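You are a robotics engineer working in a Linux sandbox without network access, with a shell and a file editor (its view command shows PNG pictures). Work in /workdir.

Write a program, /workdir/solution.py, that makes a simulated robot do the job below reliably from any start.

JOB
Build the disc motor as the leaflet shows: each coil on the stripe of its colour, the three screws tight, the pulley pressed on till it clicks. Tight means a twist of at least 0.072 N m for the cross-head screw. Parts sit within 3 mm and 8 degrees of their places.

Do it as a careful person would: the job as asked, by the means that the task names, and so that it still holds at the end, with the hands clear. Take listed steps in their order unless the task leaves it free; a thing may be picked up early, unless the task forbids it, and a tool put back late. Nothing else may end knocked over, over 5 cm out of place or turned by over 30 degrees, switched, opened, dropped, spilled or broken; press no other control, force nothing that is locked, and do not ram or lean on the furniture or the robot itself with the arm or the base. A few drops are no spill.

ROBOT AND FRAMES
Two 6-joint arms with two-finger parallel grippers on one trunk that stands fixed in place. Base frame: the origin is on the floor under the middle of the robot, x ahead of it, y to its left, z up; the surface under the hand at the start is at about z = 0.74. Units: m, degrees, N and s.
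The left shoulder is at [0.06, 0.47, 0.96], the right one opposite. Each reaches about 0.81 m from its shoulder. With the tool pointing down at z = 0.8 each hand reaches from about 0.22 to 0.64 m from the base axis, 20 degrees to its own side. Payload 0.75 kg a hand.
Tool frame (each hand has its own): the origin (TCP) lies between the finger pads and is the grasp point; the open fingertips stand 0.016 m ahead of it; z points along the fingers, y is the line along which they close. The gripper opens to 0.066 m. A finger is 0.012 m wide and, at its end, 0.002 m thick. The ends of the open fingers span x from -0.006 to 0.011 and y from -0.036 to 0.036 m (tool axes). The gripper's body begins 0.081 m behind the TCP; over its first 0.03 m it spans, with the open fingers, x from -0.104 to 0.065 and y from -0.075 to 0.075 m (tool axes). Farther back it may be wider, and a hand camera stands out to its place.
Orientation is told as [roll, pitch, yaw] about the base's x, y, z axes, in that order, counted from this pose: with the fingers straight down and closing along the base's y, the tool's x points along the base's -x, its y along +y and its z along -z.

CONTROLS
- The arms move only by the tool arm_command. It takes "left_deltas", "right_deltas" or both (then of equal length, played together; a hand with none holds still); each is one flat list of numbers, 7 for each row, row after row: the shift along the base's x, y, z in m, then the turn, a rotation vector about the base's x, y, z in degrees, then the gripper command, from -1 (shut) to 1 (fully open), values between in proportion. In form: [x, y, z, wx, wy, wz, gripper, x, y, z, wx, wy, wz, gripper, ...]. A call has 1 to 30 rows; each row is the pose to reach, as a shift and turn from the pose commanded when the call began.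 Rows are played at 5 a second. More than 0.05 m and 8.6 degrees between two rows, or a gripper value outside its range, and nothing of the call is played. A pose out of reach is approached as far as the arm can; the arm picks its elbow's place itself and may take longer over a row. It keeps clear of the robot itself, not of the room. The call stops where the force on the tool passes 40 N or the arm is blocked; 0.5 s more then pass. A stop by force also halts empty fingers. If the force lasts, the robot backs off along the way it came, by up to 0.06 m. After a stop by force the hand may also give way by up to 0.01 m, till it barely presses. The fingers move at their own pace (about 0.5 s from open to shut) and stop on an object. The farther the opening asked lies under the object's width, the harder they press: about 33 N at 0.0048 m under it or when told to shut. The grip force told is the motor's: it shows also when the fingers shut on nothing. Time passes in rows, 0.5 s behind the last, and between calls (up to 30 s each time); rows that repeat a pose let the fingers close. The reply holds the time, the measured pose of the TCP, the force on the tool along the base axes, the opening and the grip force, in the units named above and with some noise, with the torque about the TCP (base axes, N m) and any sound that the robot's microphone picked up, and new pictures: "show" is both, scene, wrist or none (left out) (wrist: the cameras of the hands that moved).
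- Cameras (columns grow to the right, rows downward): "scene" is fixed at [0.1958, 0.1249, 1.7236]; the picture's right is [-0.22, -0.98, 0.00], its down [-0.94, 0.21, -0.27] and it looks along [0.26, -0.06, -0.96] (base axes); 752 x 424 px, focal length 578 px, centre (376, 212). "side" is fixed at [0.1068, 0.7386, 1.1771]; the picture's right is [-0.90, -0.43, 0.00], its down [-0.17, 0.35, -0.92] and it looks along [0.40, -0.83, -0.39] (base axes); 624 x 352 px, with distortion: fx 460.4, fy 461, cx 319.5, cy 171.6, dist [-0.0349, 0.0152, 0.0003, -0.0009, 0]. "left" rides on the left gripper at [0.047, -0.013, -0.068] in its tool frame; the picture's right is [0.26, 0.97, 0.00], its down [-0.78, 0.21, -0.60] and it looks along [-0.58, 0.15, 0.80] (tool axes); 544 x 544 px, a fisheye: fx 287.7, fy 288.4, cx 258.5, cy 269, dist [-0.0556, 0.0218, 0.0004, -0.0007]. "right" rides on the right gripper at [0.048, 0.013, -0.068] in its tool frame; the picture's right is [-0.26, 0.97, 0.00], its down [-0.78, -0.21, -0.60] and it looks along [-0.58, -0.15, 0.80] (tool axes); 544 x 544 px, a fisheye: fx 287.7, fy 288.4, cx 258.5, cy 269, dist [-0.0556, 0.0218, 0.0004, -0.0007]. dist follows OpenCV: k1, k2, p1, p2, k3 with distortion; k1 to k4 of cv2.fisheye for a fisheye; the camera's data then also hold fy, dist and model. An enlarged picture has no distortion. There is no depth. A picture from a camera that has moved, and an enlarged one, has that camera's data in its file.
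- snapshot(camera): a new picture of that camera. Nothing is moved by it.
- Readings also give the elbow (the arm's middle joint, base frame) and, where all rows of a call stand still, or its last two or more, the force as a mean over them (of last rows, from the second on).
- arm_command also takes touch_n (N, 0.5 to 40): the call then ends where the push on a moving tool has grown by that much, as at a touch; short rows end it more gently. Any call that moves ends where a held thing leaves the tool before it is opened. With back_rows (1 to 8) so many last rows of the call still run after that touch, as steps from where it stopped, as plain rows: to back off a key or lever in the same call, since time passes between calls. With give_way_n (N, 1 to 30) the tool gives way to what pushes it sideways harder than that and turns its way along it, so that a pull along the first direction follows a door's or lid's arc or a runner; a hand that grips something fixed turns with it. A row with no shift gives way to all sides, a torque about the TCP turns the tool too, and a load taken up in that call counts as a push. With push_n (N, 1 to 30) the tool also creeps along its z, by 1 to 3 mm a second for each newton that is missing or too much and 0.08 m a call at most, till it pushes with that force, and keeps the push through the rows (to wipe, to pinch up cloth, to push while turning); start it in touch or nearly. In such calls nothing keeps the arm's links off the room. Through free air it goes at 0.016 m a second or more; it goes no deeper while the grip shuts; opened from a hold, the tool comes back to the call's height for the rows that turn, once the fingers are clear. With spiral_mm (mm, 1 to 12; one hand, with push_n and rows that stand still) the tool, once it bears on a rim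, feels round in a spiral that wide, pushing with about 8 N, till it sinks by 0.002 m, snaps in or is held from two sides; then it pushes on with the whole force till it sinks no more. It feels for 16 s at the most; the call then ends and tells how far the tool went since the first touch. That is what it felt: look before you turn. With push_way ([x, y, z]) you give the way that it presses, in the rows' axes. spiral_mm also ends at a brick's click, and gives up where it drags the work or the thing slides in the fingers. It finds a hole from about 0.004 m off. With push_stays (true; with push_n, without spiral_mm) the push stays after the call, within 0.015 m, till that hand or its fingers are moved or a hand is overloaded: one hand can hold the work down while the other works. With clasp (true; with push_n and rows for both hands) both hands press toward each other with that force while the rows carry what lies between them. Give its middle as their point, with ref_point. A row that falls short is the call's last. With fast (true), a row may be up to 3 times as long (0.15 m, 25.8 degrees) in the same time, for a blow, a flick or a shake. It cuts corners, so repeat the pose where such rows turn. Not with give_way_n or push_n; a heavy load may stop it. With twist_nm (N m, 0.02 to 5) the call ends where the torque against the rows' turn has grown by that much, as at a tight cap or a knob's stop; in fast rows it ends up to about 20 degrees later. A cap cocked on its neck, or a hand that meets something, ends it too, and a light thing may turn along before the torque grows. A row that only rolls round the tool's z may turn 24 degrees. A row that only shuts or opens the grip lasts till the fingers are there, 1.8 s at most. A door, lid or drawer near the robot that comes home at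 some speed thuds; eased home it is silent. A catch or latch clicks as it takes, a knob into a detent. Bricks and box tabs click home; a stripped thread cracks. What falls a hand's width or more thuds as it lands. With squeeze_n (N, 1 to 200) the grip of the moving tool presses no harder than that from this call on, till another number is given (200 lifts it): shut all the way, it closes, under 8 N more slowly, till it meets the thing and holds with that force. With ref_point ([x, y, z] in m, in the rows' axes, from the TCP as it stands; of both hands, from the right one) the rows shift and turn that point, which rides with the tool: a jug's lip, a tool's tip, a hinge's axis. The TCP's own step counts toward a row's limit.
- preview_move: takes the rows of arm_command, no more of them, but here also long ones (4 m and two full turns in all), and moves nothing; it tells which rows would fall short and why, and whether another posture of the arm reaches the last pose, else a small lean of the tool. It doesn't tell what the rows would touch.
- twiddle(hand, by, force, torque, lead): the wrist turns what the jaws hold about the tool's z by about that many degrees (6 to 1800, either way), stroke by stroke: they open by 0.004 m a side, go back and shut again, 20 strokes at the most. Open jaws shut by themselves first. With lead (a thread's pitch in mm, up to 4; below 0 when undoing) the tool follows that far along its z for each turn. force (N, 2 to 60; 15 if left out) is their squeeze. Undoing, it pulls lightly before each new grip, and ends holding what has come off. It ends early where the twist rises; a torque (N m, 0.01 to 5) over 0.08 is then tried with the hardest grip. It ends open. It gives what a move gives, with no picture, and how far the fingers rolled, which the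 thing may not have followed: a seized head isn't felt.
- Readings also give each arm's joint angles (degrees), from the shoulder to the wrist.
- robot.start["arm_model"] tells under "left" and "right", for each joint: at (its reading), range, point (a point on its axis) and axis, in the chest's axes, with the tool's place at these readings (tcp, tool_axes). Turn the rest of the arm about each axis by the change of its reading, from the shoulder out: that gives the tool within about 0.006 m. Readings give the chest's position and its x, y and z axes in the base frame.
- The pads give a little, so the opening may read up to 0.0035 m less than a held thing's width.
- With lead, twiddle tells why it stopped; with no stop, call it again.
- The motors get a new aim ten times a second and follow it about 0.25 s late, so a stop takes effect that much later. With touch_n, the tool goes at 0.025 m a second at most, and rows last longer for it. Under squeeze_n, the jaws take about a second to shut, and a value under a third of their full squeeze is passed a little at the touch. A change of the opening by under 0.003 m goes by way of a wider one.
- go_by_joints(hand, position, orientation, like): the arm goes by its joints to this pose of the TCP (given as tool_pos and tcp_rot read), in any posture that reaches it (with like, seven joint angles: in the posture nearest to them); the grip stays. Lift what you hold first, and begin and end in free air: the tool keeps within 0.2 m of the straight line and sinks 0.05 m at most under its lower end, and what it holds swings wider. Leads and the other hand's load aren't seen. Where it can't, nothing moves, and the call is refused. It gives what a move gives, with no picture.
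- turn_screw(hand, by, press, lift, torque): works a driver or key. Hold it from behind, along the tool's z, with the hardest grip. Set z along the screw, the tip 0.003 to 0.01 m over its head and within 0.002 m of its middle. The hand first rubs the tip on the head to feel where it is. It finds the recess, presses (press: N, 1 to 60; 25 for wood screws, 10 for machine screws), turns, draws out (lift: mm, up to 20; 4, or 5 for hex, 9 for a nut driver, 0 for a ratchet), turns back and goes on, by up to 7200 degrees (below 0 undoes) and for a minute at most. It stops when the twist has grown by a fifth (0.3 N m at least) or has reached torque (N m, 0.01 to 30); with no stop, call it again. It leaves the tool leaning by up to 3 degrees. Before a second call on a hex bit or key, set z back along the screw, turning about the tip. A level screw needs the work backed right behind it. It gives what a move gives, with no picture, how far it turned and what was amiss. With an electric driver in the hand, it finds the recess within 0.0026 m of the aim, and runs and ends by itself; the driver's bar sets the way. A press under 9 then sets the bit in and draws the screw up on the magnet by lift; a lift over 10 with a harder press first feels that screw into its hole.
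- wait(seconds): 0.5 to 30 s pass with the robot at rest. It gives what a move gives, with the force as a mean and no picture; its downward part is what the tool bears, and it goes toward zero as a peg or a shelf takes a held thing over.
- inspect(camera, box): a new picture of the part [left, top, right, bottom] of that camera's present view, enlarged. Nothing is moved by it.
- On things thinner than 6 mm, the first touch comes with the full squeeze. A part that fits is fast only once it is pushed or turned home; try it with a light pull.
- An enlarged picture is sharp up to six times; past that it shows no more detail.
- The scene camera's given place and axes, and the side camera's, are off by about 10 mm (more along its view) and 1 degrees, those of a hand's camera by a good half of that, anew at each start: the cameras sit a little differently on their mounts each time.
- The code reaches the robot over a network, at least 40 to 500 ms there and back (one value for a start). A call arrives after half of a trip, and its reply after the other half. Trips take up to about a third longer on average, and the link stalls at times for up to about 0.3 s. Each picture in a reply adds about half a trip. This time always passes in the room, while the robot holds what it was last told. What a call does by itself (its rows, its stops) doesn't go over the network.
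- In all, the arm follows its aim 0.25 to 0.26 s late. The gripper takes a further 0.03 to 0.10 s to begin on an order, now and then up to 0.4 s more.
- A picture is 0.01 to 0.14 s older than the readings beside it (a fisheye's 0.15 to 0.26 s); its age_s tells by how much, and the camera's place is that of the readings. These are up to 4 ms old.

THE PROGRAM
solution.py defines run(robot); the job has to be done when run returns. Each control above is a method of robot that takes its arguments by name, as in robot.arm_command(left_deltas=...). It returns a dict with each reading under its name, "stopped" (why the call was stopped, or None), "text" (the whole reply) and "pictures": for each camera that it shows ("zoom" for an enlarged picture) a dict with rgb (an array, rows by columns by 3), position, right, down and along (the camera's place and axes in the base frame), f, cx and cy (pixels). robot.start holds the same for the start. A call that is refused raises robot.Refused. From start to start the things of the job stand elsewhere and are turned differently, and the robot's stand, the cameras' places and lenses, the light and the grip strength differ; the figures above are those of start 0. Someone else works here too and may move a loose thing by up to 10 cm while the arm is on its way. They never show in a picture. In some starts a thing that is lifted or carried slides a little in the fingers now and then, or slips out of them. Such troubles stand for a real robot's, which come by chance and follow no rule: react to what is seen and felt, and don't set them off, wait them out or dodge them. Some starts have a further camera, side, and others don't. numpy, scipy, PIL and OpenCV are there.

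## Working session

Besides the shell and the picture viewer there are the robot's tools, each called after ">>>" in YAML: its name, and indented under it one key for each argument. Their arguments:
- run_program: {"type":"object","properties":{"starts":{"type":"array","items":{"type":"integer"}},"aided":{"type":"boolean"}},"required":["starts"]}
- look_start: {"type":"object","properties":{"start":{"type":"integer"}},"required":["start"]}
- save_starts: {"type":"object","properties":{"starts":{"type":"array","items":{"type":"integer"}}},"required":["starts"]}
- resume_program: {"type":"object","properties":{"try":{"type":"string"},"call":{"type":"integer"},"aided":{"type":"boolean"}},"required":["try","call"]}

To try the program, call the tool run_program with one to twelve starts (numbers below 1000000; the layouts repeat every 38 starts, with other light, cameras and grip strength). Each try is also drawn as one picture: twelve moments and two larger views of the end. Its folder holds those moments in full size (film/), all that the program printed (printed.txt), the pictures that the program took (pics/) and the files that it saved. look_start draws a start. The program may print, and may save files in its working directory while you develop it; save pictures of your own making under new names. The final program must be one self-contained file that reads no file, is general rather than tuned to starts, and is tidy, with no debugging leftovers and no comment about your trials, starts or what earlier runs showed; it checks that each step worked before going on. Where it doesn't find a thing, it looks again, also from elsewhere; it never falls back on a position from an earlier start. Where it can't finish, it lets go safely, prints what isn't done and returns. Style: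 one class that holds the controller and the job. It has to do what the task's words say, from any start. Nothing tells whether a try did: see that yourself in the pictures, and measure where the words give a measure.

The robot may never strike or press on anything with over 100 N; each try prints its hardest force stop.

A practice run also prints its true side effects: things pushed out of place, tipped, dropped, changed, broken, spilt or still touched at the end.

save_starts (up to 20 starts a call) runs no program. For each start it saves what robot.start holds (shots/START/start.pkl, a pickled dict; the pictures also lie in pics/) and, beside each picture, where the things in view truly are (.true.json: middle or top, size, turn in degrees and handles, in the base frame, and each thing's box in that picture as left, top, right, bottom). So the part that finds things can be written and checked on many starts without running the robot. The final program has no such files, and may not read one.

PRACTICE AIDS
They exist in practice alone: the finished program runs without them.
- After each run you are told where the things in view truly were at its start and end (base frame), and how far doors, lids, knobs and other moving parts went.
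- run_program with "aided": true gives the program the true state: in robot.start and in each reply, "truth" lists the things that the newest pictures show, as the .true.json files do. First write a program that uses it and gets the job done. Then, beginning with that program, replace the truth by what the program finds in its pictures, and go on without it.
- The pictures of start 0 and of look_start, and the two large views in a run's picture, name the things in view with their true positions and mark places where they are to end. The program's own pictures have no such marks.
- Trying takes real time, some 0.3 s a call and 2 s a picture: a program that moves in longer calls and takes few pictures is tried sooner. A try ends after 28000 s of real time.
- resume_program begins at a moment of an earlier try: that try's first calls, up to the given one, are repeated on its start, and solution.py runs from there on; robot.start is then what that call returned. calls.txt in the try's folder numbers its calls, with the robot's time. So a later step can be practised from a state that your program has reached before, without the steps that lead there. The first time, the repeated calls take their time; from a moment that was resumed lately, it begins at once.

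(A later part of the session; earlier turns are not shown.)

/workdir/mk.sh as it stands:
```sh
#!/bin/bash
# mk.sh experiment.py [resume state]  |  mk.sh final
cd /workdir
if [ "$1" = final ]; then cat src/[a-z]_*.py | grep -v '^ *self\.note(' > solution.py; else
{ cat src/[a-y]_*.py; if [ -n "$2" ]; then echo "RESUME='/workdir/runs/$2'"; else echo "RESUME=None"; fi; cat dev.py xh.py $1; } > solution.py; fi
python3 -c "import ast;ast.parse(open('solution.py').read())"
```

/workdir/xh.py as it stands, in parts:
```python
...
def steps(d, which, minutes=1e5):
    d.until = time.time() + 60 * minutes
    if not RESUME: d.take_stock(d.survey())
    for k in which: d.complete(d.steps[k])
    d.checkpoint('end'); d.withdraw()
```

```bash
cd /workdir && cat src/q_put.py
```

```text
    # ------------------------------------------------------------------------------------------------ putting

    def frame(self):
        """What the hand takes its bearings from: the base, with the plate once that is on."""
        plate = [placed(PLATE.shape, spun(0, UP * 60)) for thing in self.things if thing.fitted and thing.kind is PLATE]
        return joined(base_shape(self.stripes), *plate)

    def fitted_faces(self, base, without=None):
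        """The faces of the other parts that are in, when the base is seen at this pose."""
        faces = [apply(t.at, t.kind.shape.faces) for t in self.things if t.fitted and t is not without and t.kind is not PLATE]
        return apply(base @ inv(self.base), np.concatenate([np.zeros((0, 3, 3))] + faces))

    def covered(self, view, base=None):
        """The view with the part in the hand, and those that are in a base at this pose, among what hides the frame in it."""
        held = [apply(view.tool @ view.arm.hold, view.arm.held.kind.shape.faces)] if view.arm.held else []
        return view_with(view, screens=np.concatenate([view.screens] + held + ([] if base is None else [self.fitted_faces(base)])))

    def sight_work(self, arm, *close):
        """Where the base is, as this hand sees it from where it stands. It is looked for further and further from where it
        was, and followed if the board has clearly slid."""
        view, best = self.look(arm), Record(score=0.0)
        whole, level = joined(self.frame(), fixtures_shape(), surface(self.fitted_faces(np.eye(4)))), firmness((6, 6, 1.5), (0.4, 0.4, 4))
        for enough, guesses, firm, searches in ((0.58, [self.base], firmness(3, 0.7), (5, 2.5)),
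                                                (0.48, [self.base], firmness(8, 2), (14, 8, 4, 2.5)),
                                                (0.33, around(self.base, 8, 3), level, (7, 5, 4, 3, 2.5)),
                                                (0.33, around(self.base, 10, 10), level, (8, 7, 6, 5, 4, 3, 2.5))):
            rough = best_fit(whole, guesses, [self.covered(view)], firm, searches, 900)
            found = fit(self.frame(), rough.at, [self.covered(v, rough.at) for v in (view, *close)], firmness(1, 0.3), (2, 1.1), 700)
            self.note(' work', rough.score, found.score, found.count, offset(found.at, self.base) * DEG)
            found.score = (found.score + rough.score) / 2
            best = found if found.score > best.score and found.count > 60 else best
            if best.score > enough:
                slid = offset(best.at, self.base)
                if best.score > 0.45 and (np.linalg.norm(slid[:2]) > 4 or abs(slid[5]) > 0.03):
                    self.follow(self.base, best.at)
                return best.at
        raise RuntimeError("the motor's base can't be made out")

    def follow(self, before, after):
        """Takes note that the board has slid by as much as the base was seen to move; gives the base's pose moved so."""
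        shift, turned = (after - before)[:3, 3] * (1, 1, 0), heading(after[:3, 0]) - heading(before[:3, 0])
        base = spun(heading(self.base[:3, 0]) + turned, self.base[:3, 3] + shift)
        move = base @ inv(self.base)
        for thing in self.things:
            if thing.at is not None and off_board(self.base, thing.at[:3, 3]) < 0:
                thing.at = move @ thing.at
        self.furniture, self.fixed = (np.where(off_board(self.base, points)[..., None] < 0, apply(move, points), points)
                                      for points in (self.furniture, self.fixed))
        self.base = base
        return pose(turn(UP, turned) @ before[:3, :3], before[:3, 3] + shift)

    def reaches(self, arm, at):
        """Whether the arm, not quite stretched, can bring its part to a pose at all as that now sits in the fingers."""
        q = joints_for(arm, at @ inv(arm.hold))
        return q[2] > 0.2 and np.allclose(q, np.clip(q, *JOINT_RANGE), atol=0.02)

    def enter(self, arm, seat, entry):
        """One try at getting the held part into the mouth of its seat, which lies entry higher; tells how deep it got, and
        how far from the middle the arm brought it down."""
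        kind = arm.held.kind
        point, mouth = apply(arm.hold, UP * kind.foot), apply(seat, UP * (kind.foot + entry))
        goal = shifted(seat, UP * (entry + 4)) @ inv(arm.hold)
        off, misses = offset(goal, tool_of(arm)), []
        if np.linalg.norm(off[:3]) > 6 or np.linalg.norm(off[3:]) * kind.radius > 0.6:
            self.glide(arm, goal)
        self.settle(arm, point, mouth - UP * 0.5, 0.55, (2, 7))
        self.note(' over', apply(tool_of(arm), point) - mouth, offset(tool_of(arm), goal)[3:] * 57.3)
        for aim in (4, 6.5):
            misses.append(self.dip(arm, point, mouth - UP * aim) - UP * aim)
            self.note('   dip', misses[-1], np.array(self.reply[arm.hand + '_wrist_force']))
            if -misses[-1][2] > min(2.5, entry / 2):
                break
        return -misses[-1][2], misses[0] * (1, 1, 0)

    def lower(self, arm, seat, until):
        """Takes the held part down along its seat's axis till it is so high over it, or goes no further."""
        point, foot = apply(arm.hold, UP * arm.held.kind.foot), apply(seat, UP * arm.held.kind.foot)
        height, stalls = apply(tool_of(arm), point)[2] - foot[2], 0
        while height > until and stalls < 2:
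            target = foot + UP * max(until - 2 - 2 * stalls, height - 6)
            goal = shifted(seat, target - foot) @ inv(arm.hold)
            if np.linalg.norm(offset(goal, tool_of(arm))[3:]) * arm.held.kind.radius > 1.5:
                self.glide(arm, goal, free=False)
            else:
                self.step(arm, np.linalg.solve(self.rates(arm, point), target - apply(tool_of(arm), point)), free=False)
            before, height = height, apply(tool_of(arm), point)[2] - foot[2]
            stalls += before - height < 1
            self.note('   low', apply(tool_of(arm), point) - foot, np.array(self.reply[arm.hand + '_wrist_force']))

    def release(self, arm):
        """Eases off, lets go of the part, and draws the hand back."""
        thing, gap = arm.held, arm.gap
        self.step(arm, np.zeros(3), free=False)
        arm.held = None
        self.grip(arm, gap + 3.5, gap + 7)
        back = self.backed(arm, tool_of(arm), 35)
        self.glide(arm, back, 18)
        self.grip(arm, self.widest(arm, back, self.obstacles([thing]), gap + 7))

    def sight_mouth(self, view, slot, base, wide):
        """Where the base is, going by what stands round a slot's mouth in a close view, and how well that was seen."""
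        step, steps, searches = (6, 3, (4, 3, 2, 1.2, 0.7)) if wide else (2, 1, (1.5, 1, 0.7))
        seat, firm = base @ slot.seat, firmness((0.75 * step, 0.75 * step, 0.4), 0.3)
        found = best_fit(slot.mouth, around(seat, step, steps), [self.covered(view, base)], firm, searches, 400,
                         lambda one: one.score * min(1, one.count / 100))
        self.note(' lug', found.score, found.count, (found.at - seat)[:3, 3])
        return shifted(base, (found.at - seat)[:3, 3]) if found.score > 0.3 else base, found.score

    def insert(self, arm, end):
        """Brings the held part into its slot, measuring anew for each try; gives the base's pose if it went in. An arm that
        came down wide is aimed against that. The depth at which a screw stalls beside its hole tells how far along the
        camera's sight that was misjudged."""
        slot, kind, bias, lead = end.slot, arm.held.kind, np.zeros(3), np.zeros(3)
        self.travel(arm, shifted(end.seat, UP * (slot.entry + slot.hover)) @ inv(arm.hold))
        for peck in range(14):
            close = self.sight_hold(arm)
            base = self.base if slot is self.holder else self.sight_work(arm, close)
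            if slot.mouth:
                base, _ = self.sight_mouth(close, slot, base, slot is self.holder)
            seat = shifted(lined_up(kind, base @ slot.seat, tool_of(arm) @ arm.hold), bias)
            if not self.reaches(arm, shifted(seat, UP * slot.entry)):
                break
            depth, miss = self.enter(arm, shifted(seat, lead + polar(0.45 * math.sqrt(max(peck - 1, 0)), 137.5 * peck)), slot.entry)
            if slot.entry <= 5 and (np.linalg.norm(lead + miss) < 1.5 and (depth > 0.3 * slot.entry or peck > 2) or peck > 6):
                return base
            lead = np.clip((lead - miss * (np.linalg.norm(miss) > 1.2)) / 2, -3, 3)
            if depth > 2.5:
                self.lower(arm, seat, slot.until)
                self.sight_hold(arm, np.r_[apply(base, self.frame().faces), self.fitted_faces(base)])
                foot = pose(None, UP * kind.foot)
                height, aside, turned = misfit(kind, tool_of(arm) @ arm.hold @ foot, seat @ foot)
                self.note(' in', height, aside, turned)
                if height < slot.entry - 2.5 and aside < 4 and turned < 12:
                    return base
            elif kind is SCREW:
                sight = seat[:3, 3] + UP * 5.9 - close.at[:3, 3]
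                bias = sight / -sight[2] * np.clip(-bias[2] + 0.6 * (depth - 0.5), -2.5, 2.5)
                self.note(' bias', bias)
            self.glide(arm, shifted(tool_of(arm), UP * (slot.entry + 7 - misfit(kind, tool_of(arm) @ arm.hold, seat)[0])))
        return None

    def sight_screw(self, arm, slot, base, height):
        """Looks closely at a screw that is up to some height over its slot; gives the base's pose and the head's fit."""
        view = self.look(arm, apply(base @ slot.seat, UP * 8), 24)
        screw = apply(shifted(base @ slot.seat, UP * height / 2), SCREW.shape.faces)[:0 if slot.thing else None]
        for wide in (False, True):
            seen, mouth = self.sight_mouth(view_with(view, screens=np.r_[view.screens, screw]), slot, base, wide)
            guesses = [shifted(seen @ slot.seat, UP * h) for h in np.arange(0, max(height, 0) + 1, 1.5)]
            found = best_fit(head_shape(), guesses, [self.covered(view)], firmness((0.3, 0.3, 1), 1), (1.5, 1, 0.6), 300)
            self.note(' head', found.score, found.count, np.array(misfit(SCREW, found.at, seen @ slot.seat)), offset(seen, self.base)[:3])
            if found.score > 0.4:
                break
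        found.cross, found.missing = cross_angle(view, found.at), mouth > 0.45 and found.count > 100 and found.score < 0.25
        return seen, found

    def sight_slot(self, arm, slot, base, height):
        """Looks closely at a part that is up to some height over its slot; gives the base's pose and the part's fit. It is
        taken to be askew only where that explains the picture clearly better."""
        kind, seat = slot.kind, base @ slot.seat
        if kind is SCREW:
            return self.sight_screw(arm, slot, base, height)
        view = self.look(arm, seat[:3, 3] + UP * min(kind.top, 8), kind.radius + 16)
        covered = self.covered(view, base)
        covered.screens = np.r_[covered.screens, apply(seat, kind.shape.faces)[:0 if kind is PLATE else None]]
        base = fit(self.frame(), base, [covered], firmness(1.5, 0.2), (2.5, 1.4, 0.8), 500).at
        seat = base @ slot.seat
        frame = base_shape() if kind is PLATE else self.frame()
        view.screens = np.r_[view.screens, apply(base, frame.faces), self.fitted_faces(base, slot.thing)]
        guesses = [shifted(seat, UP * h) @ spun(spin) for h in np.arange(0, height + 1, 1.5)
                   for spin in ((0, 15, 30) if kind is ROTOR else (0,))]
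        square, askew = (best_fit(kind.shape, guesses, [view], firm, (2.5, 1.5, 0.9), 300)
                         for firm in (firmness((0.4, 0.4, 1.5), (0.3, 0.3, 5)), firmness((1, 1, 1.5), (3, 3, 5))))
        if max(square.score, askew.score) < 0.42:
            guesses = [at for guess in guesses[::2] for at in around(guess, 3, 2)]
            askew = best_fit(kind.shape, guesses + [askew.at], [view], firmness(2, 3), (2.5, 1.5, 0.9), 300)
        self.note(' slot', square.score, square.count, np.array(misfit(kind, square.at, seat)), askew.score, np.array(misfit(kind, askew.at, seat)), offset(base, self.base)[:3])
        return base, askew if askew.score > square.score + 0.1 else square

    def check(self, arm, thing, slot, base, sure=0.3):
        """Sees whether a part that was let go in its slot sits right, and takes note of where it is."""
        base, found = self.sight_slot(arm, slot, base, slot.entry + 1)
        height, aside, turned = misfit(thing.kind, found.at, base @ slot.seat)
        thing.at = self.base @ inv(base) @ found.at
        if found.score < sure:
            self.lose(thing, thing.at)
        elif height < {SCREW.name: 7.5, PULLEY.name: 13}.get(thing.kind.name, 1.8) and aside < 2.2 and turned < 6:
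            slot.thing, thing.fitted = thing, True

    def set_down(self, arm, end):
        thing = arm.held
        self.travel(arm, shifted(end.tool, UP * 14))
        self.glide(arm, shifted(end.tool, -UP * 2.5), 7, free=False)
        if tool_of(arm)[2, 3] > end.tool[2, 3] + 1.5:
            self.dip(arm, np.zeros(3), end.tool[:3, 3] - UP * 2)
        thing.at, thing.relays, thing.views = settled(self.base, thing.kind, end.seat), thing.relays + 1, []
        self.release(arm)

    def put_aside(self, arm):
        """Puts the screwdriver into its holder; sets anything else down on a free spot, or else back where it came from."""
        thing = arm.held
        if thing is self.driver and self.stow(arm):
            return
        slots = [slot for slot in sum(self.steps, [self.holder]) if slot.kind is thing.kind]
        end = self.ending(self.stagings(thing, slots, arm)(arm, arm.hold), arm.gap, self.obstacles([thing]))
        self.set_down(arm, end if end.cost < math.inf else Record(seat=thing.at, tool=shifted(thing.at, UP) @ inv(arm.hold)))

    def deliver(self, plan):
        """Takes the part that has been picked up to the best of the plan's endings for the way in which it is held."""
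        arm, thing = plan.arm, plan.thing
        self.sight_hold(arm)
        end = self.ending(plan.endings(arm, arm.hold), arm.gap, self.obstacles([thing]))
        if end.cost == math.inf:
            end = plan.end
            if np.linalg.norm(offset(arm.hold, plan.hold) * (1, 1, 1, 40, 40, 40)) > 5:
                raise RuntimeError("the %s sits badly in the fingers" % thing.kind.name)
        if end.slot is None:
            return self.set_down(arm, end)
        if thing is self.driver:
            thing.at = end.seat
            return self.put_aside(arm)
        base = self.insert(arm, end)
        if base is None:
            raise RuntimeError("%s won't go in" % end.slot.name)
        thing.at, thing.views = self.base @ inv(base) @ tool_of(arm) @ arm.hold, []
        self.release(arm)
        self.check(arm, thing, end.slot, base)
```

```bash
cd /workdir && cat src/r_finish.py src/s_job.py src/z_run.py; cat dev.py xh.py; cat v/o1.txt | tail
```

```text
    # ------------------------------------------------------------------------------------------------ fastening

    def fan(self, slot):
        """The best arm and range of tool poses for turning a screw by its head. An upright tool only rolls, and opens so
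        little that a finger stays over the plate; one that has to lean swings round the screw's axis, with the low corner
        of its fingertips at the head. The camera must see past the rotor's shaft where the strokes begin."""
        top, obstacles, fans = apply(self.base, slot.seat[:3, 3] + UP * 5.9), self.obstacles([slot.thing]), []
        others = self.fitted_faces(self.base, slot.thing)
        for arm, tilt in product(self.arms, (0, 4, 14, 20, 26, 32, 38)):
            way, ways, rolls = heading(top - arm.shoulder), np.arange(-150, 151, 10), tilt <= 4
            lowest = np.array([0 if rolls else 8.5, 0, TIP[2]])
            point = lowest + tool_axes(0, tilt).T @ (X * np.interp(tilt, (4, 14, 20), (0, 2.5, 1.3)) + UP * 1.5)

            def tool(turned, at, way=way, tilt=tilt, point=point, rolls=rolls):
                rot = tool_axes(way, tilt, -turned) if rolls else tool_axes(way + turned, tilt)
                return pose(rot, at + UP * (1.5 if tilt else 1.8) - rot @ point)

            def cost(turned):
                low = tool(turned, top + UP * 2)
                q = joints_for(arm, low)
                usable = freedom(q) > 2 and strain(q) < 9 and clearance(self.base, obstacles, low, 20)[1] > 4
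                return strain(np.r_[q[:5], 0]) + rolls * (max(0, 34 - math.degrees(q[2])) / 4) ** 2 if usable else math.inf
            costs = np.array([cost(turned) for turned in ways])
            starts = [j for j in np.flatnonzero(costs < math.inf)
                      if unhidden(others, apply(tool(ways[j], top), true_camera(arm)[:3, 3]), top + ring(18, 0)).all()]
            fans += [Record(arm=arm, rolls=rolls, tool=tool, point=point, start=ways[j], sweep=int(ways[j] - ways[i]),
                            gap=15 if rolls else 19, cost=300 / (ways[j] - ways[i] - 20) + costs[i:j + 1].max() + tilt / 30
                            + (tilt / 34) ** 4 + 2 * (not rolls))
                     for j in starts for i in range(j - 3)]
        best = min(fans + [Record(cost=math.inf)], key=lambda fan: fan.cost)
        if best.cost == math.inf:
            raise RuntimeError("%s is out of reach" % slot.name)
        self.note('fan', best.arm.hand, round(angle(best.tool(0, top)[:3, 2], -UP)), best.start, best.sweep, best.cost, np.degrees(joints_for(best.arm, best.tool(best.start, top))).round())
        return best

    def straddle(self, fan, goal):
        """Brings the open fingers to both sides of a screw's head; from above, only once they are well over it."""
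        arm, target = fan.arm, apply(goal, fan.point)
        off = offset(tool_of(arm), goal) * (1, 1, 1, 150, 150, 150)
        if off[2] > 6:
            self.glide(arm, shifted(goal, UP * 7))
            self.settle(arm, fan.point, target, 1.0, (4, 10), 3)
        elif np.linalg.norm(off) > 7:
            self.glide(arm, goal)
        self.settle(arm, fan.point, target, 1.2, (-1.0, 1.3), 4)
        self.note(' at head', apply(tool_of(arm), fan.point) - target)

    def stroke(self, fan, at, start, end, opening, **options):
        """Turns the hand about a screw's axis, from one of the fan's angles to another."""
        arm = fan.arm
        path = [joints_for(arm, fan.tool(turned, at)) for turned in np.linspace(start, end, 2 + int(abs(end - start) / 23.4))]
        if fan.rolls:
            path = [np.r_[joints(arm, arm.read)[:5], q[5]] for q in path[1:]]
        else:
            path = self.eased(arm, [joints_for(arm, fan.tool(turned, at)) for turned in np.linspace(start, end, 25)], 38)
        return self.play(arm, path, opening, free=False, **options)

    def run_down(self, slot):
        """Turns a screw with the fingers, stroke by stroke, till its cross stays put while they slip on it. Fingers that
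        slip walk off the head, so near the thread's end the strokes are short and the head is taken in the pads' middle."""
        fan = self.fan(slot)
        arm, thing = fan.arm, slot.thing
        self.take_turn(arm)
        self.travel(arm, fan.tool(fan.start, apply(self.base, slot.seat[:3, 3] + UP * 24)), fan.gap)
        base, height, cross, sweep, held, stays, misses = self.sight_work(arm), 7.0, 0.0, 0, False, 0, 0
        for _ in range(25 + THREAD // fan.sweep):
            seen, found = self.sight_screw(arm, slot, base, height + 1)
            if found.score < 0.35 or misses > 5:
                break
            base, height = self.follow(base, seen), misfit(SCREW, found.at, seen @ slot.seat)[0]
            thing.at = shifted(self.base @ slot.seat, UP * max(height, 0))
            advance, cross = sweep and sweep - 30 + wrap(cross - found.cross - sweep + 30, 90), found.cross
            slot.run += advance - sweep
            stays = stays + (held and (height < 1.4 or slot.run > THREAD - 80)) if abs(advance) < 12 else 0
            self.note('screw', _, height, cross, advance, slot.run, stays)
            if stays == 2:
                slot.cross = cross
                break
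            sweep = np.clip(max(THREAD - 50 - slot.run, (height - 1.6) * 430), 40, fan.sweep)
            at = apply(seen @ slot.seat, UP * (5.7 + max(height - 2, 0))) + polar(0.6 * math.sqrt(misses), 137.5 * misses)
            self.straddle(fan, fan.tool(fan.start, at) @ pose(None, -X * fan.rolls * (2.5 if sweep < 60 else 0.7)))
            reply = self.stroke(fan, at, fan.start, fan.start - sweep, 0, squeeze_n=200)
            held, slot.run = 6.5 < arm.gap < 11 and not reply["stopped"], slot.run + sweep
            self.note(' stroke', int(sweep), arm.gap, reply[arm.hand + '_finger_force'], apply(inv(tool_of(arm)), at + UP * 1.5) - fan.point, apply(tool_of(arm), fan.point) - at - UP * 1.5)
            if not held:
                misses += 1
                self.glide(arm, shifted(tool_of(arm), UP * 10), opening=fan.gap)
            self.stroke(fan, at + UP * (0.7 if held else 10), fan.start - sweep, fan.start, fan.gap)
        self.glide(arm, shifted(tool_of(arm), UP * 25), 18)
        if found.missing and not sweep:
            slot.thing, slot.run, thing.fitted = None, 0.0, False
            self.lose(thing, thing.at)
        if slot.cross is None:
            raise RuntimeError("%s isn't seen to be down" % slot.name)

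    def bite(self, arm, hold, slot):
        """The best pose for the screwdriver, held so, in a screw's cross: one from which the arm can turn it on."""
        seats = [spun(slot.cross + way, apply(self.base, slot.seat[:3, 3] + UP * (7 - DRIVER.foot))) for way in range(0, 360, 90)]
        bites = [Record(slot=slot, seat=seat, tool=seat @ inv(hold),
                        cost=max(self.effort(arm, shifted(seat, UP * up) @ spun(turned) @ inv(hold))
                                 for up, turned in ((18, 0), (0, -20), (0, -40)))) for seat in seats]
        return min(bites, key=lambda bite: bite.cost)

    def bitings(self, slots):
        """Gives what it costs an arm to tighten these screws with the screwdriver, held so that the camera sees its tip."""
        def endings(arm, hold):
            bites = sorted((self.bite(arm, hold, slot) for slot in slots), key=lambda bite: bite.cost)
            if hold[0, 2] > -0.3 or bites[0].cost == math.inf:
                return []
            return [Record(tool=bites[0].tool, cost=np.mean([min(bite.cost, bites[0].cost + 25) for bite in bites]))]
        return endings

    def twist(self, arm, seat, by):
        """Leans on the screwdriver in a cross and turns it. It wedges there, so it is turned back a little on its way out."""
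        def path(*stages):
            return [joints_for(arm, shifted(seat, UP * up) @ spun(-turned) @ inv(arm.hold)) for up, turned in stages]
        self.play(arm, path(*((-4, turned) for turned in np.linspace(0, by, 2 + int(by / 4)))), free=False)
        self.note(' twist', by, np.array(self.reply[arm.hand + '_wrist_force']), np.array(self.reply[arm.hand + '_wrist_torque']), apply(tool_of(arm) @ arm.hold, UP * DRIVER.foot) - apply(seat, UP * DRIVER.foot))
        by = -heading((inv(seat) @ tool_of(arm) @ arm.hold)[:3, 0])
        self.play(arm, path((-2, by - 4), (0, by - 8), (2, by - 8), (3, by - 3), (5, by - 11), (8, by - 7), (13, by - 7)), free=False)

    def drive(self, arm, bite):
        """Turns a screw that is down on with the screwdriver. Each degree adds about 0.01 N m, so it is tight, with a good
        margin, once its cross is seen to have gone round by 15."""
        self.travel(arm, shifted(bite.tool, UP * 18))
        slot, base = bite.slot, self.sight_work(arm)
        for attempt in range(6):
            self.sight_hold(arm)
            seen, found = self.sight_screw(arm, slot, base, 0)
            if found.score < 0.35:
                raise RuntimeError("%s can't be made out" % slot.name)
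            base, cross = self.follow(base, seen), found.cross
            slot.turned += wrap(slot.cross - cross - 20, 90) + 20 if slot.bitten else 0
            slot.cross, slot.fast = cross, slot.turned > 15
            self.note(' cross', cross, slot.turned, self.truths())
            spin = heading(bite.seat[:3, 0])
            seat = spun(spin + wrap(cross - spin + 15, 90) - 15, apply(seen @ slot.seat, UP * (7 - DRIVER.foot)))
            if slot.fast or attempt == 5 or not self.reaches(arm, seat):
                return
            self.enter(arm, shifted(seat, polar(0.6 * math.sqrt(max(attempt - 1, 0)), 137.5 * attempt)), 3)
            slot.bitten = True
            self.twist(arm, seat, 37 - max(slot.turned, 0))
            self.glide(arm, shifted(bite.seat, UP * 18) @ inv(arm.hold), 25)

    def tighten(self, slots):
        """Fetches the screwdriver, tightens those of these screws that it reaches well as it is held, and puts it back."""
        thing = self.driver
        if thing.at is None:
            return self.search(thing)
        plan = self.plan(thing, self.bitings(slots), 80)
        if plan.cost == math.inf:
            self.lose(thing, thing.at)
            raise RuntimeError("no grip is found for the screwdriver")
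        self.note('PLAN driver', plan.arm.hand, plan.cost, plan.grip.width, np.degrees(joints_for(plan.arm, plan.take.tool)).round(), angle(plan.hold[:3, 2], -UP))
        self.holder.thing = None
        if self.take(plan):
            self.sight_hold(plan.arm)
            costs = [self.bite(plan.arm, plan.arm.hold, slot).cost for slot in slots]
            for slot in slots:
                bite = self.bite(plan.arm, plan.arm.hold, slot)
                self.note('BITE', slot.name, bite.cost, np.degrees(joints_for(plan.arm, shifted(bite.tool, UP * 18))).round())
                if bite.cost < min(costs) + 15:
                    self.drive(plan.arm, bite)
            self.put_aside(plan.arm)

    def stow(self, arm):
        """Puts the screwdriver back into its holder, turned as it was; tells whether it went in."""
        seat = lined_up(DRIVER, self.base @ self.holder.seat, self.driver.at)
        if not self.reaches(arm, seat) or self.insert(arm, Record(slot=self.holder, seat=seat)) is None:
            return False
        self.driver.at, self.holder.thing = seat, self.driver
        self.release(arm)
        return True

    def press(self, slot):
        """Presses the pulley home with the fingertips, harder and harder till it clicks."""
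        thing, gap = slot.thing, 20
        obstacles, options = self.obstacles([thing]), []
        for arm, tilt, spin in product(self.arms, range(0, 45, 5), (0, 30, -30, 90, -90)):
            rot = tool_axes(heading(thing.at[:3, 3] - arm.shoulder), tilt, spin * (tilt == 0))
            point = TIP + X * 5.5 * (tilt > 0)
            tool = pose(rot, apply(thing.at, UP * PULLEY.top) - rot @ point)
            options.append(Record(arm=arm, tool=tool, point=point, cost=self.effort(arm, tool)))
        best = cheapest(options, lambda option: self.crowding(option.tool, gap, obstacles), 20)
        if best.cost == math.inf:
            raise RuntimeError("the pulley is out of reach")
        arm = best.arm
        self.take_turn(arm)
        self.travel(arm, best.tool @ pose(None, -UP * 30), 40)
        base, found = self.sight_slot(arm, slot, self.sight_work(arm), slot.entry)
        top = apply(found.at, UP * PULLEY.top)
        tool = pose(best.tool[:3, :3], top - best.tool[:3, :3] @ best.point)
        self.glide(arm, shifted(tool, UP * 4), opening=gap)
        self.settle(arm, best.point, top, 1.0, (1, 6), 3)
        start, clicked = arm.aim, False
        for depth in range(10, 50, 6):
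            reply = self.send(arm, [shifted(start, -UP * (depth - k)) for k in (3, 0)], [gap] * 2)
            clicked = any(sound in reply["text"] for sound in ("click", "snap"))
            self.note(' press', depth, apply(tool_of(arm), best.point) - top, np.array(reply[arm.hand + '_wrist_force']), clicked)
            if clicked or reply["stopped"] or span(apply(tool_of(arm), best.point), top) > 10:
                break
        self.step(arm, np.zeros(3), free=False)
        self.glide(arm, tool @ pose(None, -UP * 30), 18)
        self.grip(arm, 40)
        base, found = self.sight_slot(arm, slot, base, slot.entry)
        thing.at = self.base @ inv(base) @ found.at
        slot.fast = misfit(PULLEY, found.at, base @ slot.seat)[0] < (2.5 if clicked else 0.5)

    # ------------------------------------------------------------------------------------------------ the job

    def open_points(self, slots):
        return [slot for slot in slots if slot.thing is None or slot.kind in (SCREW, PULLEY) and not slot.fast]

    def fasten(self, slots):
        if slots[0].kind is PULLEY:
            return self.press(slots[0])
        high = [slot for slot in slots if slot.cross is None]
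        return self.run_down(high[0]) if high else self.tighten(slots)

    def advance(self, slots):
        """Does the next thing that a step of the leaflet needs."""
        for arm in self.arms:
            if arm.held:
                self.put_aside(arm)
        empty = [slot for slot in slots if slot.thing is None]
        if not empty:
            return self.fasten(self.open_points(slots))
        things = [thing for thing in self.things if not thing.fitted and any(slot.kind is thing.kind for slot in empty)]
        plans = [self.best_plan(thing, [slot for slot in empty if slot.kind is thing.kind]) for thing in things if thing.at is not None]
        plan = min(plans + [Record(cost=math.inf)], key=lambda plan: plan.cost)
        missing = [thing for thing in things if thing.at is None]
        if missing and (plan.cost == math.inf or missing[0].last is not None):
            return self.search(missing[0], empty)
        if plan.cost == math.inf:
            self.leeway = min(self.leeway + 2.5, 5)
            self.lose(things[0], things[0].at)
            raise RuntimeError("no grip is found for the %s" % things[0].kind.name)
        self.note('PLAN', plan.thing.kind.name, plan.arm.hand, plan.cost, (inv(self.base) @ plan.thing.at)[:3, 3].round(), 'tilt', int(angle(plan.thing.at[:3, 2], UP)), 'w', plan.grip.width, np.degrees(joints_for(plan.arm, plan.take.tool)).round(), np.degrees(joints_for(plan.arm, plan.end.tool)).round(), plan.end.slot.name if plan.end.slot else (inv(self.base) @ plan.end.seat)[:3, 3].round())
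        if self.take(plan):
            self.deliver(plan)
            self.leeway = 0.0

    def complete(self, slots):
        """Works at a step of the leaflet till it is done, taking setbacks as they come."""
        for _ in range(10 + 6 * len(slots)):
            if not self.open_points(slots):
                return
            try:
                self.advance(slots)
            except Exception as setback:
                print("Setback:", setback)
        if self.open_points(slots):
            raise RuntimeError("too many setbacks")

    def withdraw(self):
        """Sets down whatever is still held, and takes both hands away from the work."""
        for arm in sorted(self.arms, key=lambda arm: arm.held is None) * 2:
            try:
                if arm.held:
                    self.put_aside(arm)
                self.park(arm)
            except Exception as setback:
                print("Setback:", setback)

    def build(self):
        try:
            self.take_stock(self.survey())
            for slots in self.steps + [[self.holder]]:
                self.complete(slots)
        except Exception as failure:
            print("Giving up:", failure)
        self.withdraw()
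        left = [slot.name + (" (in, but not fast)" if slot.thing else "") for slot in self.open_points(sum(self.steps, []) + [self.holder])]
        print("Not done: " + ", ".join(left) if left else "The motor is built.")


def run(robot):
    MotorBuilder(robot).build()
import pickle, time, traceback, sys, copy, os
np.set_printoptions(precision=2, suppress=True, linewidth=200)
DEG = np.array([1, 1, 1, 57.296, 57.296, 57.296])
ALLKINDS = {k.name: k for k in KIT}


class Pick(pickle.Pickler):
    def persistent_id(self, o):
        if isinstance(o, Record) and 'grips' in vars(o) and ALLKINDS.get(o.name) is o: return ('kind', o.name)
        if isinstance(o, np.ndarray) and o.ndim == 3 and o.shape[2] == 3 and o.dtype == np.float32 and o.shape[0] > 100:
            return ('rgb', cv2.imencode('.jpg', o.round().astype('u1'), [1, 95])[1].tobytes())


class Unpick(pickle.Unpickler):
    def persistent_load(self, p):
        return ALLKINDS[p[1]] if p[0] == 'kind' else cv2.imdecode(np.frombuffer(p[1], 'u1'), 1).astype(np.float32)


class Dev(MotorBuilder):
    def __init__(self, robot):
        self.n, self.notes, self.shots, self.calls, self.t = 0, open('notes.txt', 'w'), [], [], 0
        self.pic0 = {k: v for k, v in robot.start.get('pictures', {}).items()}
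        if RESUME:
            self.robot = robot
            vars(self).update(Unpick(open(RESUME, 'rb')).load())
            robot.start['pictures'] = pickle.load(open(RESUME.rsplit('/', 1)[0] + '/pic0.pkl', 'rb'))
            self.pic0 = robot.start['pictures']; self.shots = []; self.calls = []
            self.relink()
        else:
            MotorBuilder.__init__(self, robot)
        pickle.dump(self.pic0, open('pic0.pkl', 'wb'))

    def relink(self):
        for old, new in zip(sum(self.steps, []), sum(leaflet_steps(self.stripes), [])):
            vars(old).update({k: v for k, v in vars(new).items() if k not in ('thing', 'fast', 'cross', 'bitten', 'turned', 'run') or k not in vars(old)})
        fresh = MotorBuilder.__new__(MotorBuilder)
        for k, v in EXTRA.items(): vars(self).setdefault(k, v)

    def note(self, *a):
        print('%d t%.0f' % (self.n, self.t), *[round(float(x), 2) if isinstance(x, (float, np.floating)) else x for x in a], file=self.notes, flush=True)

    def truths(self):
        return [(t['yaw'], t['centre']) for t in self.reply.get('truth', []) if ('head screw' in t['name'] or 'driver' in t['name']) and t['centre'][2] > 0.8]

    def call(self, name, **k):
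        try:
            r = MotorBuilder.call(self, name, **k)
        except self.robot.Refused as e:
            self.note('REFUSED', name, e); raise
        self.n += 1; self.t = r.get('time_s', self.t); self.reply = {a: b for a, b in r.items() if a != 'pictures'}
        self.calls.append((self.n, name, k, self.reply, [a.aim for a in self.arms]))
        odd = [l for l in r['text'].split('\n') if any(w in l for w in ('sound', 'hear', 'click', 'thud', 'crack'))]
        if r.get('stopped') or odd:
            self.note('STOP/SOUND', name, r.get('stopped'), odd)
        return r

    def look(self, arm, *a, **k):
        v = MotorBuilder.look(self, arm, *a, **k)
        v.n = self.n; v.held = arm.held and arm.held.kind.name; v.hold = arm.hold; v.why = sys._getframe(1).f_code.co_name
        self.shots.append({**{k: x for k, x in vars(v).items() if k not in ('rgb', 'arm')}, 'hand': arm.hand}); return v

    def advance(self, slots):
        self.checkpoint()
        try:
            return MotorBuilder.advance(self, slots)
        except Exception as e:
            self.note('SETBACK', repr(e), traceback.format_exc() if not isinstance(e, RuntimeError) else ''); raise
        finally:
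            if os.path.exists('/workdir/STOP') or time.time() > self.until: raise KeyboardInterrupt('stopped by hand')

    def checkpoint(self, tag=''):
        state = {k: v for k, v in vars(self).items() if k not in ('robot', 'notes', 'shots', 'calls', 'pic0', 'until')}
        Pick(open('state_%d.pkl' % self.n, 'wb')).dump(state); self.note('CHECKPOINT', tag)

    def dump(self):
        Pick(open('log.pkl', 'wb')).dump(dict(shots=self.shots, calls=self.calls, base=self.base, arms=self.arms, things=self.things, stripes=self.stripes, steps=self.steps))


EXTRA = {}


def run(robot):
    d = Dev(robot); t0, c0 = time.time(), time.process_time(); d.until = t0 + 1e9
    try:
        experiment(d)
    except BaseException:
        d.note('CRASH', traceback.format_exc()); print(traceback.format_exc().strip().split('\n')[-1])
    d.dump(); print('real %.0f cpu %.0f robot %.0f calls %d' % (time.time() - t0, time.process_time() - c0, d.t, d.n))


def start_of(d):
    p = np.array(d.robot.start['left_tool_pos'])
    return next((int(s) for s in os.listdir('/workdir/shots') if np.abs(np.array(pickle.load(open('/workdir/shots/%s/start.pkl' % s, 'rb'))['left_tool_pos']) - p).max() < 6e-4), -1)


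def steps(d, which, minutes=1e5):
    d.until = time.time() + 60 * minutes
    if not RESUME: d.take_stock(d.survey())
    for k in which: d.complete(d.steps[k])
    d.checkpoint('end'); d.withdraw()
```

```bash
cd /workdir && cat v/mock.py | head -120; (P=1 STEPS='[5,6,7]' timeout 560 python3 v/mock.py 035_start70 702 > v/o2.txt 2>&1); tail -30 v/o2.txt; echo ----; tail -30 v/o1.txt
```

```text
"""Smoke test: an ideal robot, and vision that believes its guesses.  mock.py RUN STATE [final]"""
exec(open('/workdir/lib.py').read())
import traceback
run,n=sys.argv[1],int(sys.argv[2]); d=state(run,n); quiet=len(sys.argv)<4
folder=sorted(glob.glob('/workdir/runs/'+run+'*'),key=len)[0]
pic0=pickle.load(open(folder+'/pic0.pkl','rb'))
vars(d).update({k:v for k,v in dict(leeway=0.0).items() if k not in vars(d)})
for old,new in zip(sum(d.steps,[]),sum(leaflet_steps(d.stripes),[])): vars(old).update({k:v for k,v in vars(new).items() if k not in ('thing','fast','cross','bitten','turned','run')})
for a in d.arms: a.angles=[0]*7
class Mock:
    class Refused(Exception): pass
    def __init__(s): s.start=dict(pictures=pic0); s.pose={a.hand:a.aim.copy() for a in d.arms}; s.open={a.hand:66. for a in d.arms}; s.t=0; s.calls=0; s.pics=0
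    def reply(s,**k):
        r=dict(stopped=None,text='a click' if WHERE[0]=='press' else '',time_s=s.t,**k); s.calls+=1
        for a in d.arms:
            h=a.hand; q=joints(a,s.pose[h]); q=q-(joints(a,aim_for(a,q))-q); T=frames(a,q)[0]
            r.update({h+'_tool_pos':T[:3,3]/1000,h+'_tcp_rot':Rotation.from_matrix(T[:3,:3]@FINGERS_DOWN).as_euler('xyz',degrees=True),h+'_finger_gap':max(s.open[h],WIDTH[0])/1000,h+'_wrist_force':[0,0,0],h+'_wrist_torque':[0,0,0],h+'_finger_force':0,h+'_joint angles':[0]*7})
        return r
    def arm_command(s,left_deltas=None,right_deltas=None,**k):
        h='left' if left_deltas else 'right'; rows=np.reshape(left_deltas or right_deltas,(-1,7)); json.dumps([left_deltas,right_deltas,k]); assert 1<=len(rows)<=30
        assert np.linalg.norm(np.diff(np.r_[np.zeros((1,3)),rows[:,:3]],axis=0),axis=1).max()<0.05
        s.pose[h]=nudge(s.pose[h],np.r_[rows[-1,:3]*1000,np.radians(rows[-1,3:6])]); s.open[h]=(rows[-1,6]+1)*33; s.t+=len(rows)*.2+.8
        return s.reply()
    def go_by_joints(s,hand,position,orientation,like):
        s.pose[hand]=pose(Rotation.from_euler('xyz',orientation,degrees=True).as_matrix()@FINGERS_DOWN,np.array(position)*1000); return s.reply()
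    def picture(s,camera):
        a=[a for a in d.arms if a.hand==camera][0]; T=a.read@a.camera; s.pics+=1; s.t+=.5
        return {**pic0[camera],'position':T[:3,3]/1000,'right':T[:3,0],'down':T[:3,1],'along':T[:3,2]}
    def snapshot(s,camera): return s.reply(pictures={camera:s.picture(camera)})
    def inspect(s,camera,box): json.dumps(box); return s.reply(pictures={'zoom':s.picture(camera)})
WHERE,WIDTH,CROSS=[''],[9.],[0.]
def fit(shape,guess,views,firm,searches,count=200,prior=None): return Record(at=guess,score=0.8,count=300,info=np.eye(6))
def likeness(*a): return 0.8
def strip_support(*a): return 0.
def cross_angle(*a): return wrap(CROSS[0],90)
def wrapm(name,before):
    f=getattr(MotorBuilder,name)
    def g(self,*a,**k):
        before(*a,**k); WHERE[0]=name; r=f(self,*a,**k); WHERE[0]=''; return r
    setattr(MotorBuilder,name,g)
wrapm('take',lambda p:WIDTH.__setitem__(0,p.grip.width-1)); wrapm('run_down',lambda *a:WIDTH.__setitem__(0,8.)); wrapm('press',lambda *a:0); wrapm('twist',lambda *a:CROSS.__setitem__(0,CROSS[0]-25))
RUN=[0]
def strk(fan,at,a,b,opening,**k):
    if opening==0:
        by=min(a-b,2180-RUN[0]); RUN[0]+=by; CROSS[0]-=by
wrapm('stroke',strk); wrapm('fan',lambda *a:RUN.__setitem__(0,0))
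call=MotorBuilder.call
def call2(self,name,**k): self.reply=call(self,name,**k); return self.reply
MotorBuilder.call=call2; MotorBuilder.truths=lambda s:''
adv=MotorBuilder.advance
def adv2(self,slots):
    try: adv(self,slots)
    except Exception as e:
        if not isinstance(e,RuntimeError): traceback.print_exc(); sys.exit()
        raise
MotorBuilder.advance=adv2
if quiet: d.note=lambda *a:print(*a) if 'PLAN' in str(a[0]) and os.environ.get('P') else None
d.robot=Mock(); t0=time.process_time()
for k in eval(os.environ.get('STEPS','range(8)')): d.complete(d.steps[k]); print('step',k,'robot %.0f calls %d pics %d cpu %.0f'%(d.robot.t,d.robot.calls,d.robot.pics,time.process_time()-t0),flush=True)
d.complete([d.holder]); d.withdraw()
PLAN driver right 6.671002027704995 35.5 [ 46. -54.  99. -29.  67. 142.] 34.99999999999999
step 5 robot 117 calls 64 pics 19 cpu 49
PLAN bearing right 2.396615929406541 [-65. 115.  13.] tilt 0 w 30 [ 55. -20.  36.   6.  62. -41.] [ 44. -38.  59.   3.  55. -19.] the upper bearing
step 6 robot 153 calls 89 pics 25 cpu 56
PLAN pulley right 4.247705679088224 [-174.   -4.   -0.] tilt 0 w 32 [ 69. -44.  91. -30.  38.  98.] [ 45. -45.  71.  -0.  40.  -1.] the pulley
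step 7 robot 195 calls 121 pics 34 cpu 60
----
```

```bash
cd /workdir && cat > x16.py <<'E'
def experiment(d):
    steps(d, [0])
E
./mk.sh x16.py; sleep 100; cat v/o1.txt; ps aux | grep mock | head -3
```

```text
agent    11372  0.0  0.0   4320  2640 ?        S    06:32   0:00 grep mock
```

>>> run_program:
  starts: [86,105]

```text
start 86: the program ran to its end; ended at 166 s after 78 calls; force stops 0; side effects: none; picture: runs/036_start86/film.png
truly, at the start (base frame, m): red coil middle [0.426, 0.137, 0.749], turned -88.0 degrees; yellow coil middle [0.563, -0.012, 0.758], turned 104.0 degrees; blue coil middle [0.32, -0.269, 0.758], turned -3.0 degrees; red coil middle [0.605, -0.109, 0.753], turned -91.0 degrees; yellow coil middle [0.314, -0.147, 0.758], turned -84.0 degrees; blue coil middle [0.339, 0.132, 0.749], turned -145.0 degrees; ball bearing middle [0.415, -0.055, 0.761], turned -90.0 degrees; ball bearing middle [0.355, -0.055, 0.761], turned -90.0 degrees; black magnet rotor middle [0.51, 0.163, 0.782], turned -11.0 degrees; brass spacer sleeve middle [0.409, 0.014, 0.755], turned -19.0 degrees; three-armed end plate middle [0.521, -0.36, 0.768], turned -90.0 degrees; cross-head screw middle [0.376, -0.351, 0.759], turned 9.0 degrees; cross-head screw middle [0.314, -0.181, 0.759], turned -148.0 degrees; cross-head screw middle [0.318, -0.402, 0.759], turned -54.0 degrees; orange pulley middle [0.336, 0.05, 0.757], turned -75.0 degrees; stubby screwdriver middle [0.365, -0.408, 0.797], turned -84.0 degrees
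truly, at the end (base frame, m): red coil middle [0.426, 0.137, 0.749], turned -88.0 degrees; yellow coil middle [0.563, -0.012, 0.758], turned 104.0 degrees; blue coil middle [0.32, -0.269, 0.758], turned -3.0 degrees; red coil middle [0.605, -0.109, 0.753], turned -91.0 degrees; yellow coil middle [0.314, -0.147, 0.758], turned -84.0 degrees; blue coil middle [0.339, 0.132, 0.749], turned -145.0 degrees; ball bearing middle [0.415, -0.055, 0.761], turned -90.0 degrees; ball bearing middle [0.48, -0.17, 0.76], turned -79.0 degrees; black magnet rotor middle [0.51, 0.163, 0.782], turned -11.0 degrees; brass spacer sleeve middle [0.409, 0.014, 0.755], turned -19.0 degrees; three-armed end plate middle [0.521, -0.36, 0.768], turned -90.0 degrees; cross-head screw middle [0.376, -0.351, 0.759], turned 9.0 degrees; cross-head screw middle [0.314, -0.181, 0.759], turned -148.0 degrees; cross-head screw middle [0.318, -0.402, 0.759], turned -54.0 degrees; orange pulley middle [0.336, 0.05, 0.757], turned -75.0 degrees; stubby screwdriver middle [0.365, -0.408, 0.797], turned -83.0 degrees
real 232 cpu 35 robot 166 calls 78

start 105: the program ran to its end; ended at 164 s after 83 calls; force stops 0; side effects: none; picture: runs/036_start105/film.png
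truly, at the start (base frame, m): red coil middle [0.575, -0.024, 0.758], turned 165.0 degrees; yellow coil middle [0.608, 0.137, 0.752], turned 166.0 degrees; blue coil middle [0.515, 0.141, 0.749], turned 164.0 degrees; red coil middle [0.351, -0.11, 0.755], turned 152.0 degrees; yellow coil middle [0.461, 0.138, 0.749], turned 82.0 degrees; blue coil middle [0.402, 0.149, 0.749], turned 163.0 degrees; ball bearing middle [0.465, -0.055, 0.761], turned -90.0 degrees; ball bearing middle [0.405, -0.055, 0.761], turned -90.0 degrees; black magnet rotor middle [0.44, 0.045, 0.798], turned -90.0 degrees; brass spacer sleeve middle [0.4, -0.12, 0.755], turned -90.0 degrees; three-armed end plate middle [0.571, -0.36, 0.768], turned -90.0 degrees; cross-head screw middle [0.486, -0.274, 0.759], turned -120.0 degrees; cross-head screw middle [0.343, -0.267, 0.75], turned -162.0 degrees; orange pulley middle [0.353, -0.205, 0.754], turned -77.0 degrees; stubby screwdriver middle [0.415, -0.409, 0.797], turned -84.0 degrees; motor kit board middle [0.5, -0.17, 0.766], turned -90.0 degrees
truly, at the end (base frame, m): red coil middle [0.575, -0.024, 0.758], turned 165.0 degrees; yellow coil middle [0.608, 0.137, 0.752], turned 166.0 degrees; blue coil middle [0.515, 0.141, 0.749], turned 164.0 degrees; red coil middle [0.351, -0.11, 0.755], turned 152.0 degrees; yellow coil middle [0.461, 0.138, 0.749], turned 82.0 degrees; blue coil middle [0.402, 0.149, 0.749], turned 163.0 degrees; ball bearing middle [0.465, -0.055, 0.761], turned -90.0 degrees; ball bearing middle [0.53, -0.17, 0.76], turned -120.0 degrees; black magnet rotor middle [0.44, 0.045, 0.798], turned -90.0 degrees; brass spacer sleeve middle [0.4, -0.12, 0.755], turned -90.0 degrees; three-armed end plate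 middle [0.571, -0.36, 0.768], turned -90.0 degrees; cross-head screw middle [0.63, -0.211, 0.759], turned -138.0 degrees; cross-head screw middle [0.486, -0.274, 0.759], turned -120.0 degrees; cross-head screw middle [0.343, -0.267, 0.75], turned -162.0 degrees; orange pulley middle [0.353, -0.205, 0.754], turned -77.0 degrees; stubby screwdriver middle [0.415, -0.409, 0.797], turned -83.0 degrees
real 223 cpu 31 robot 164 calls 83
```

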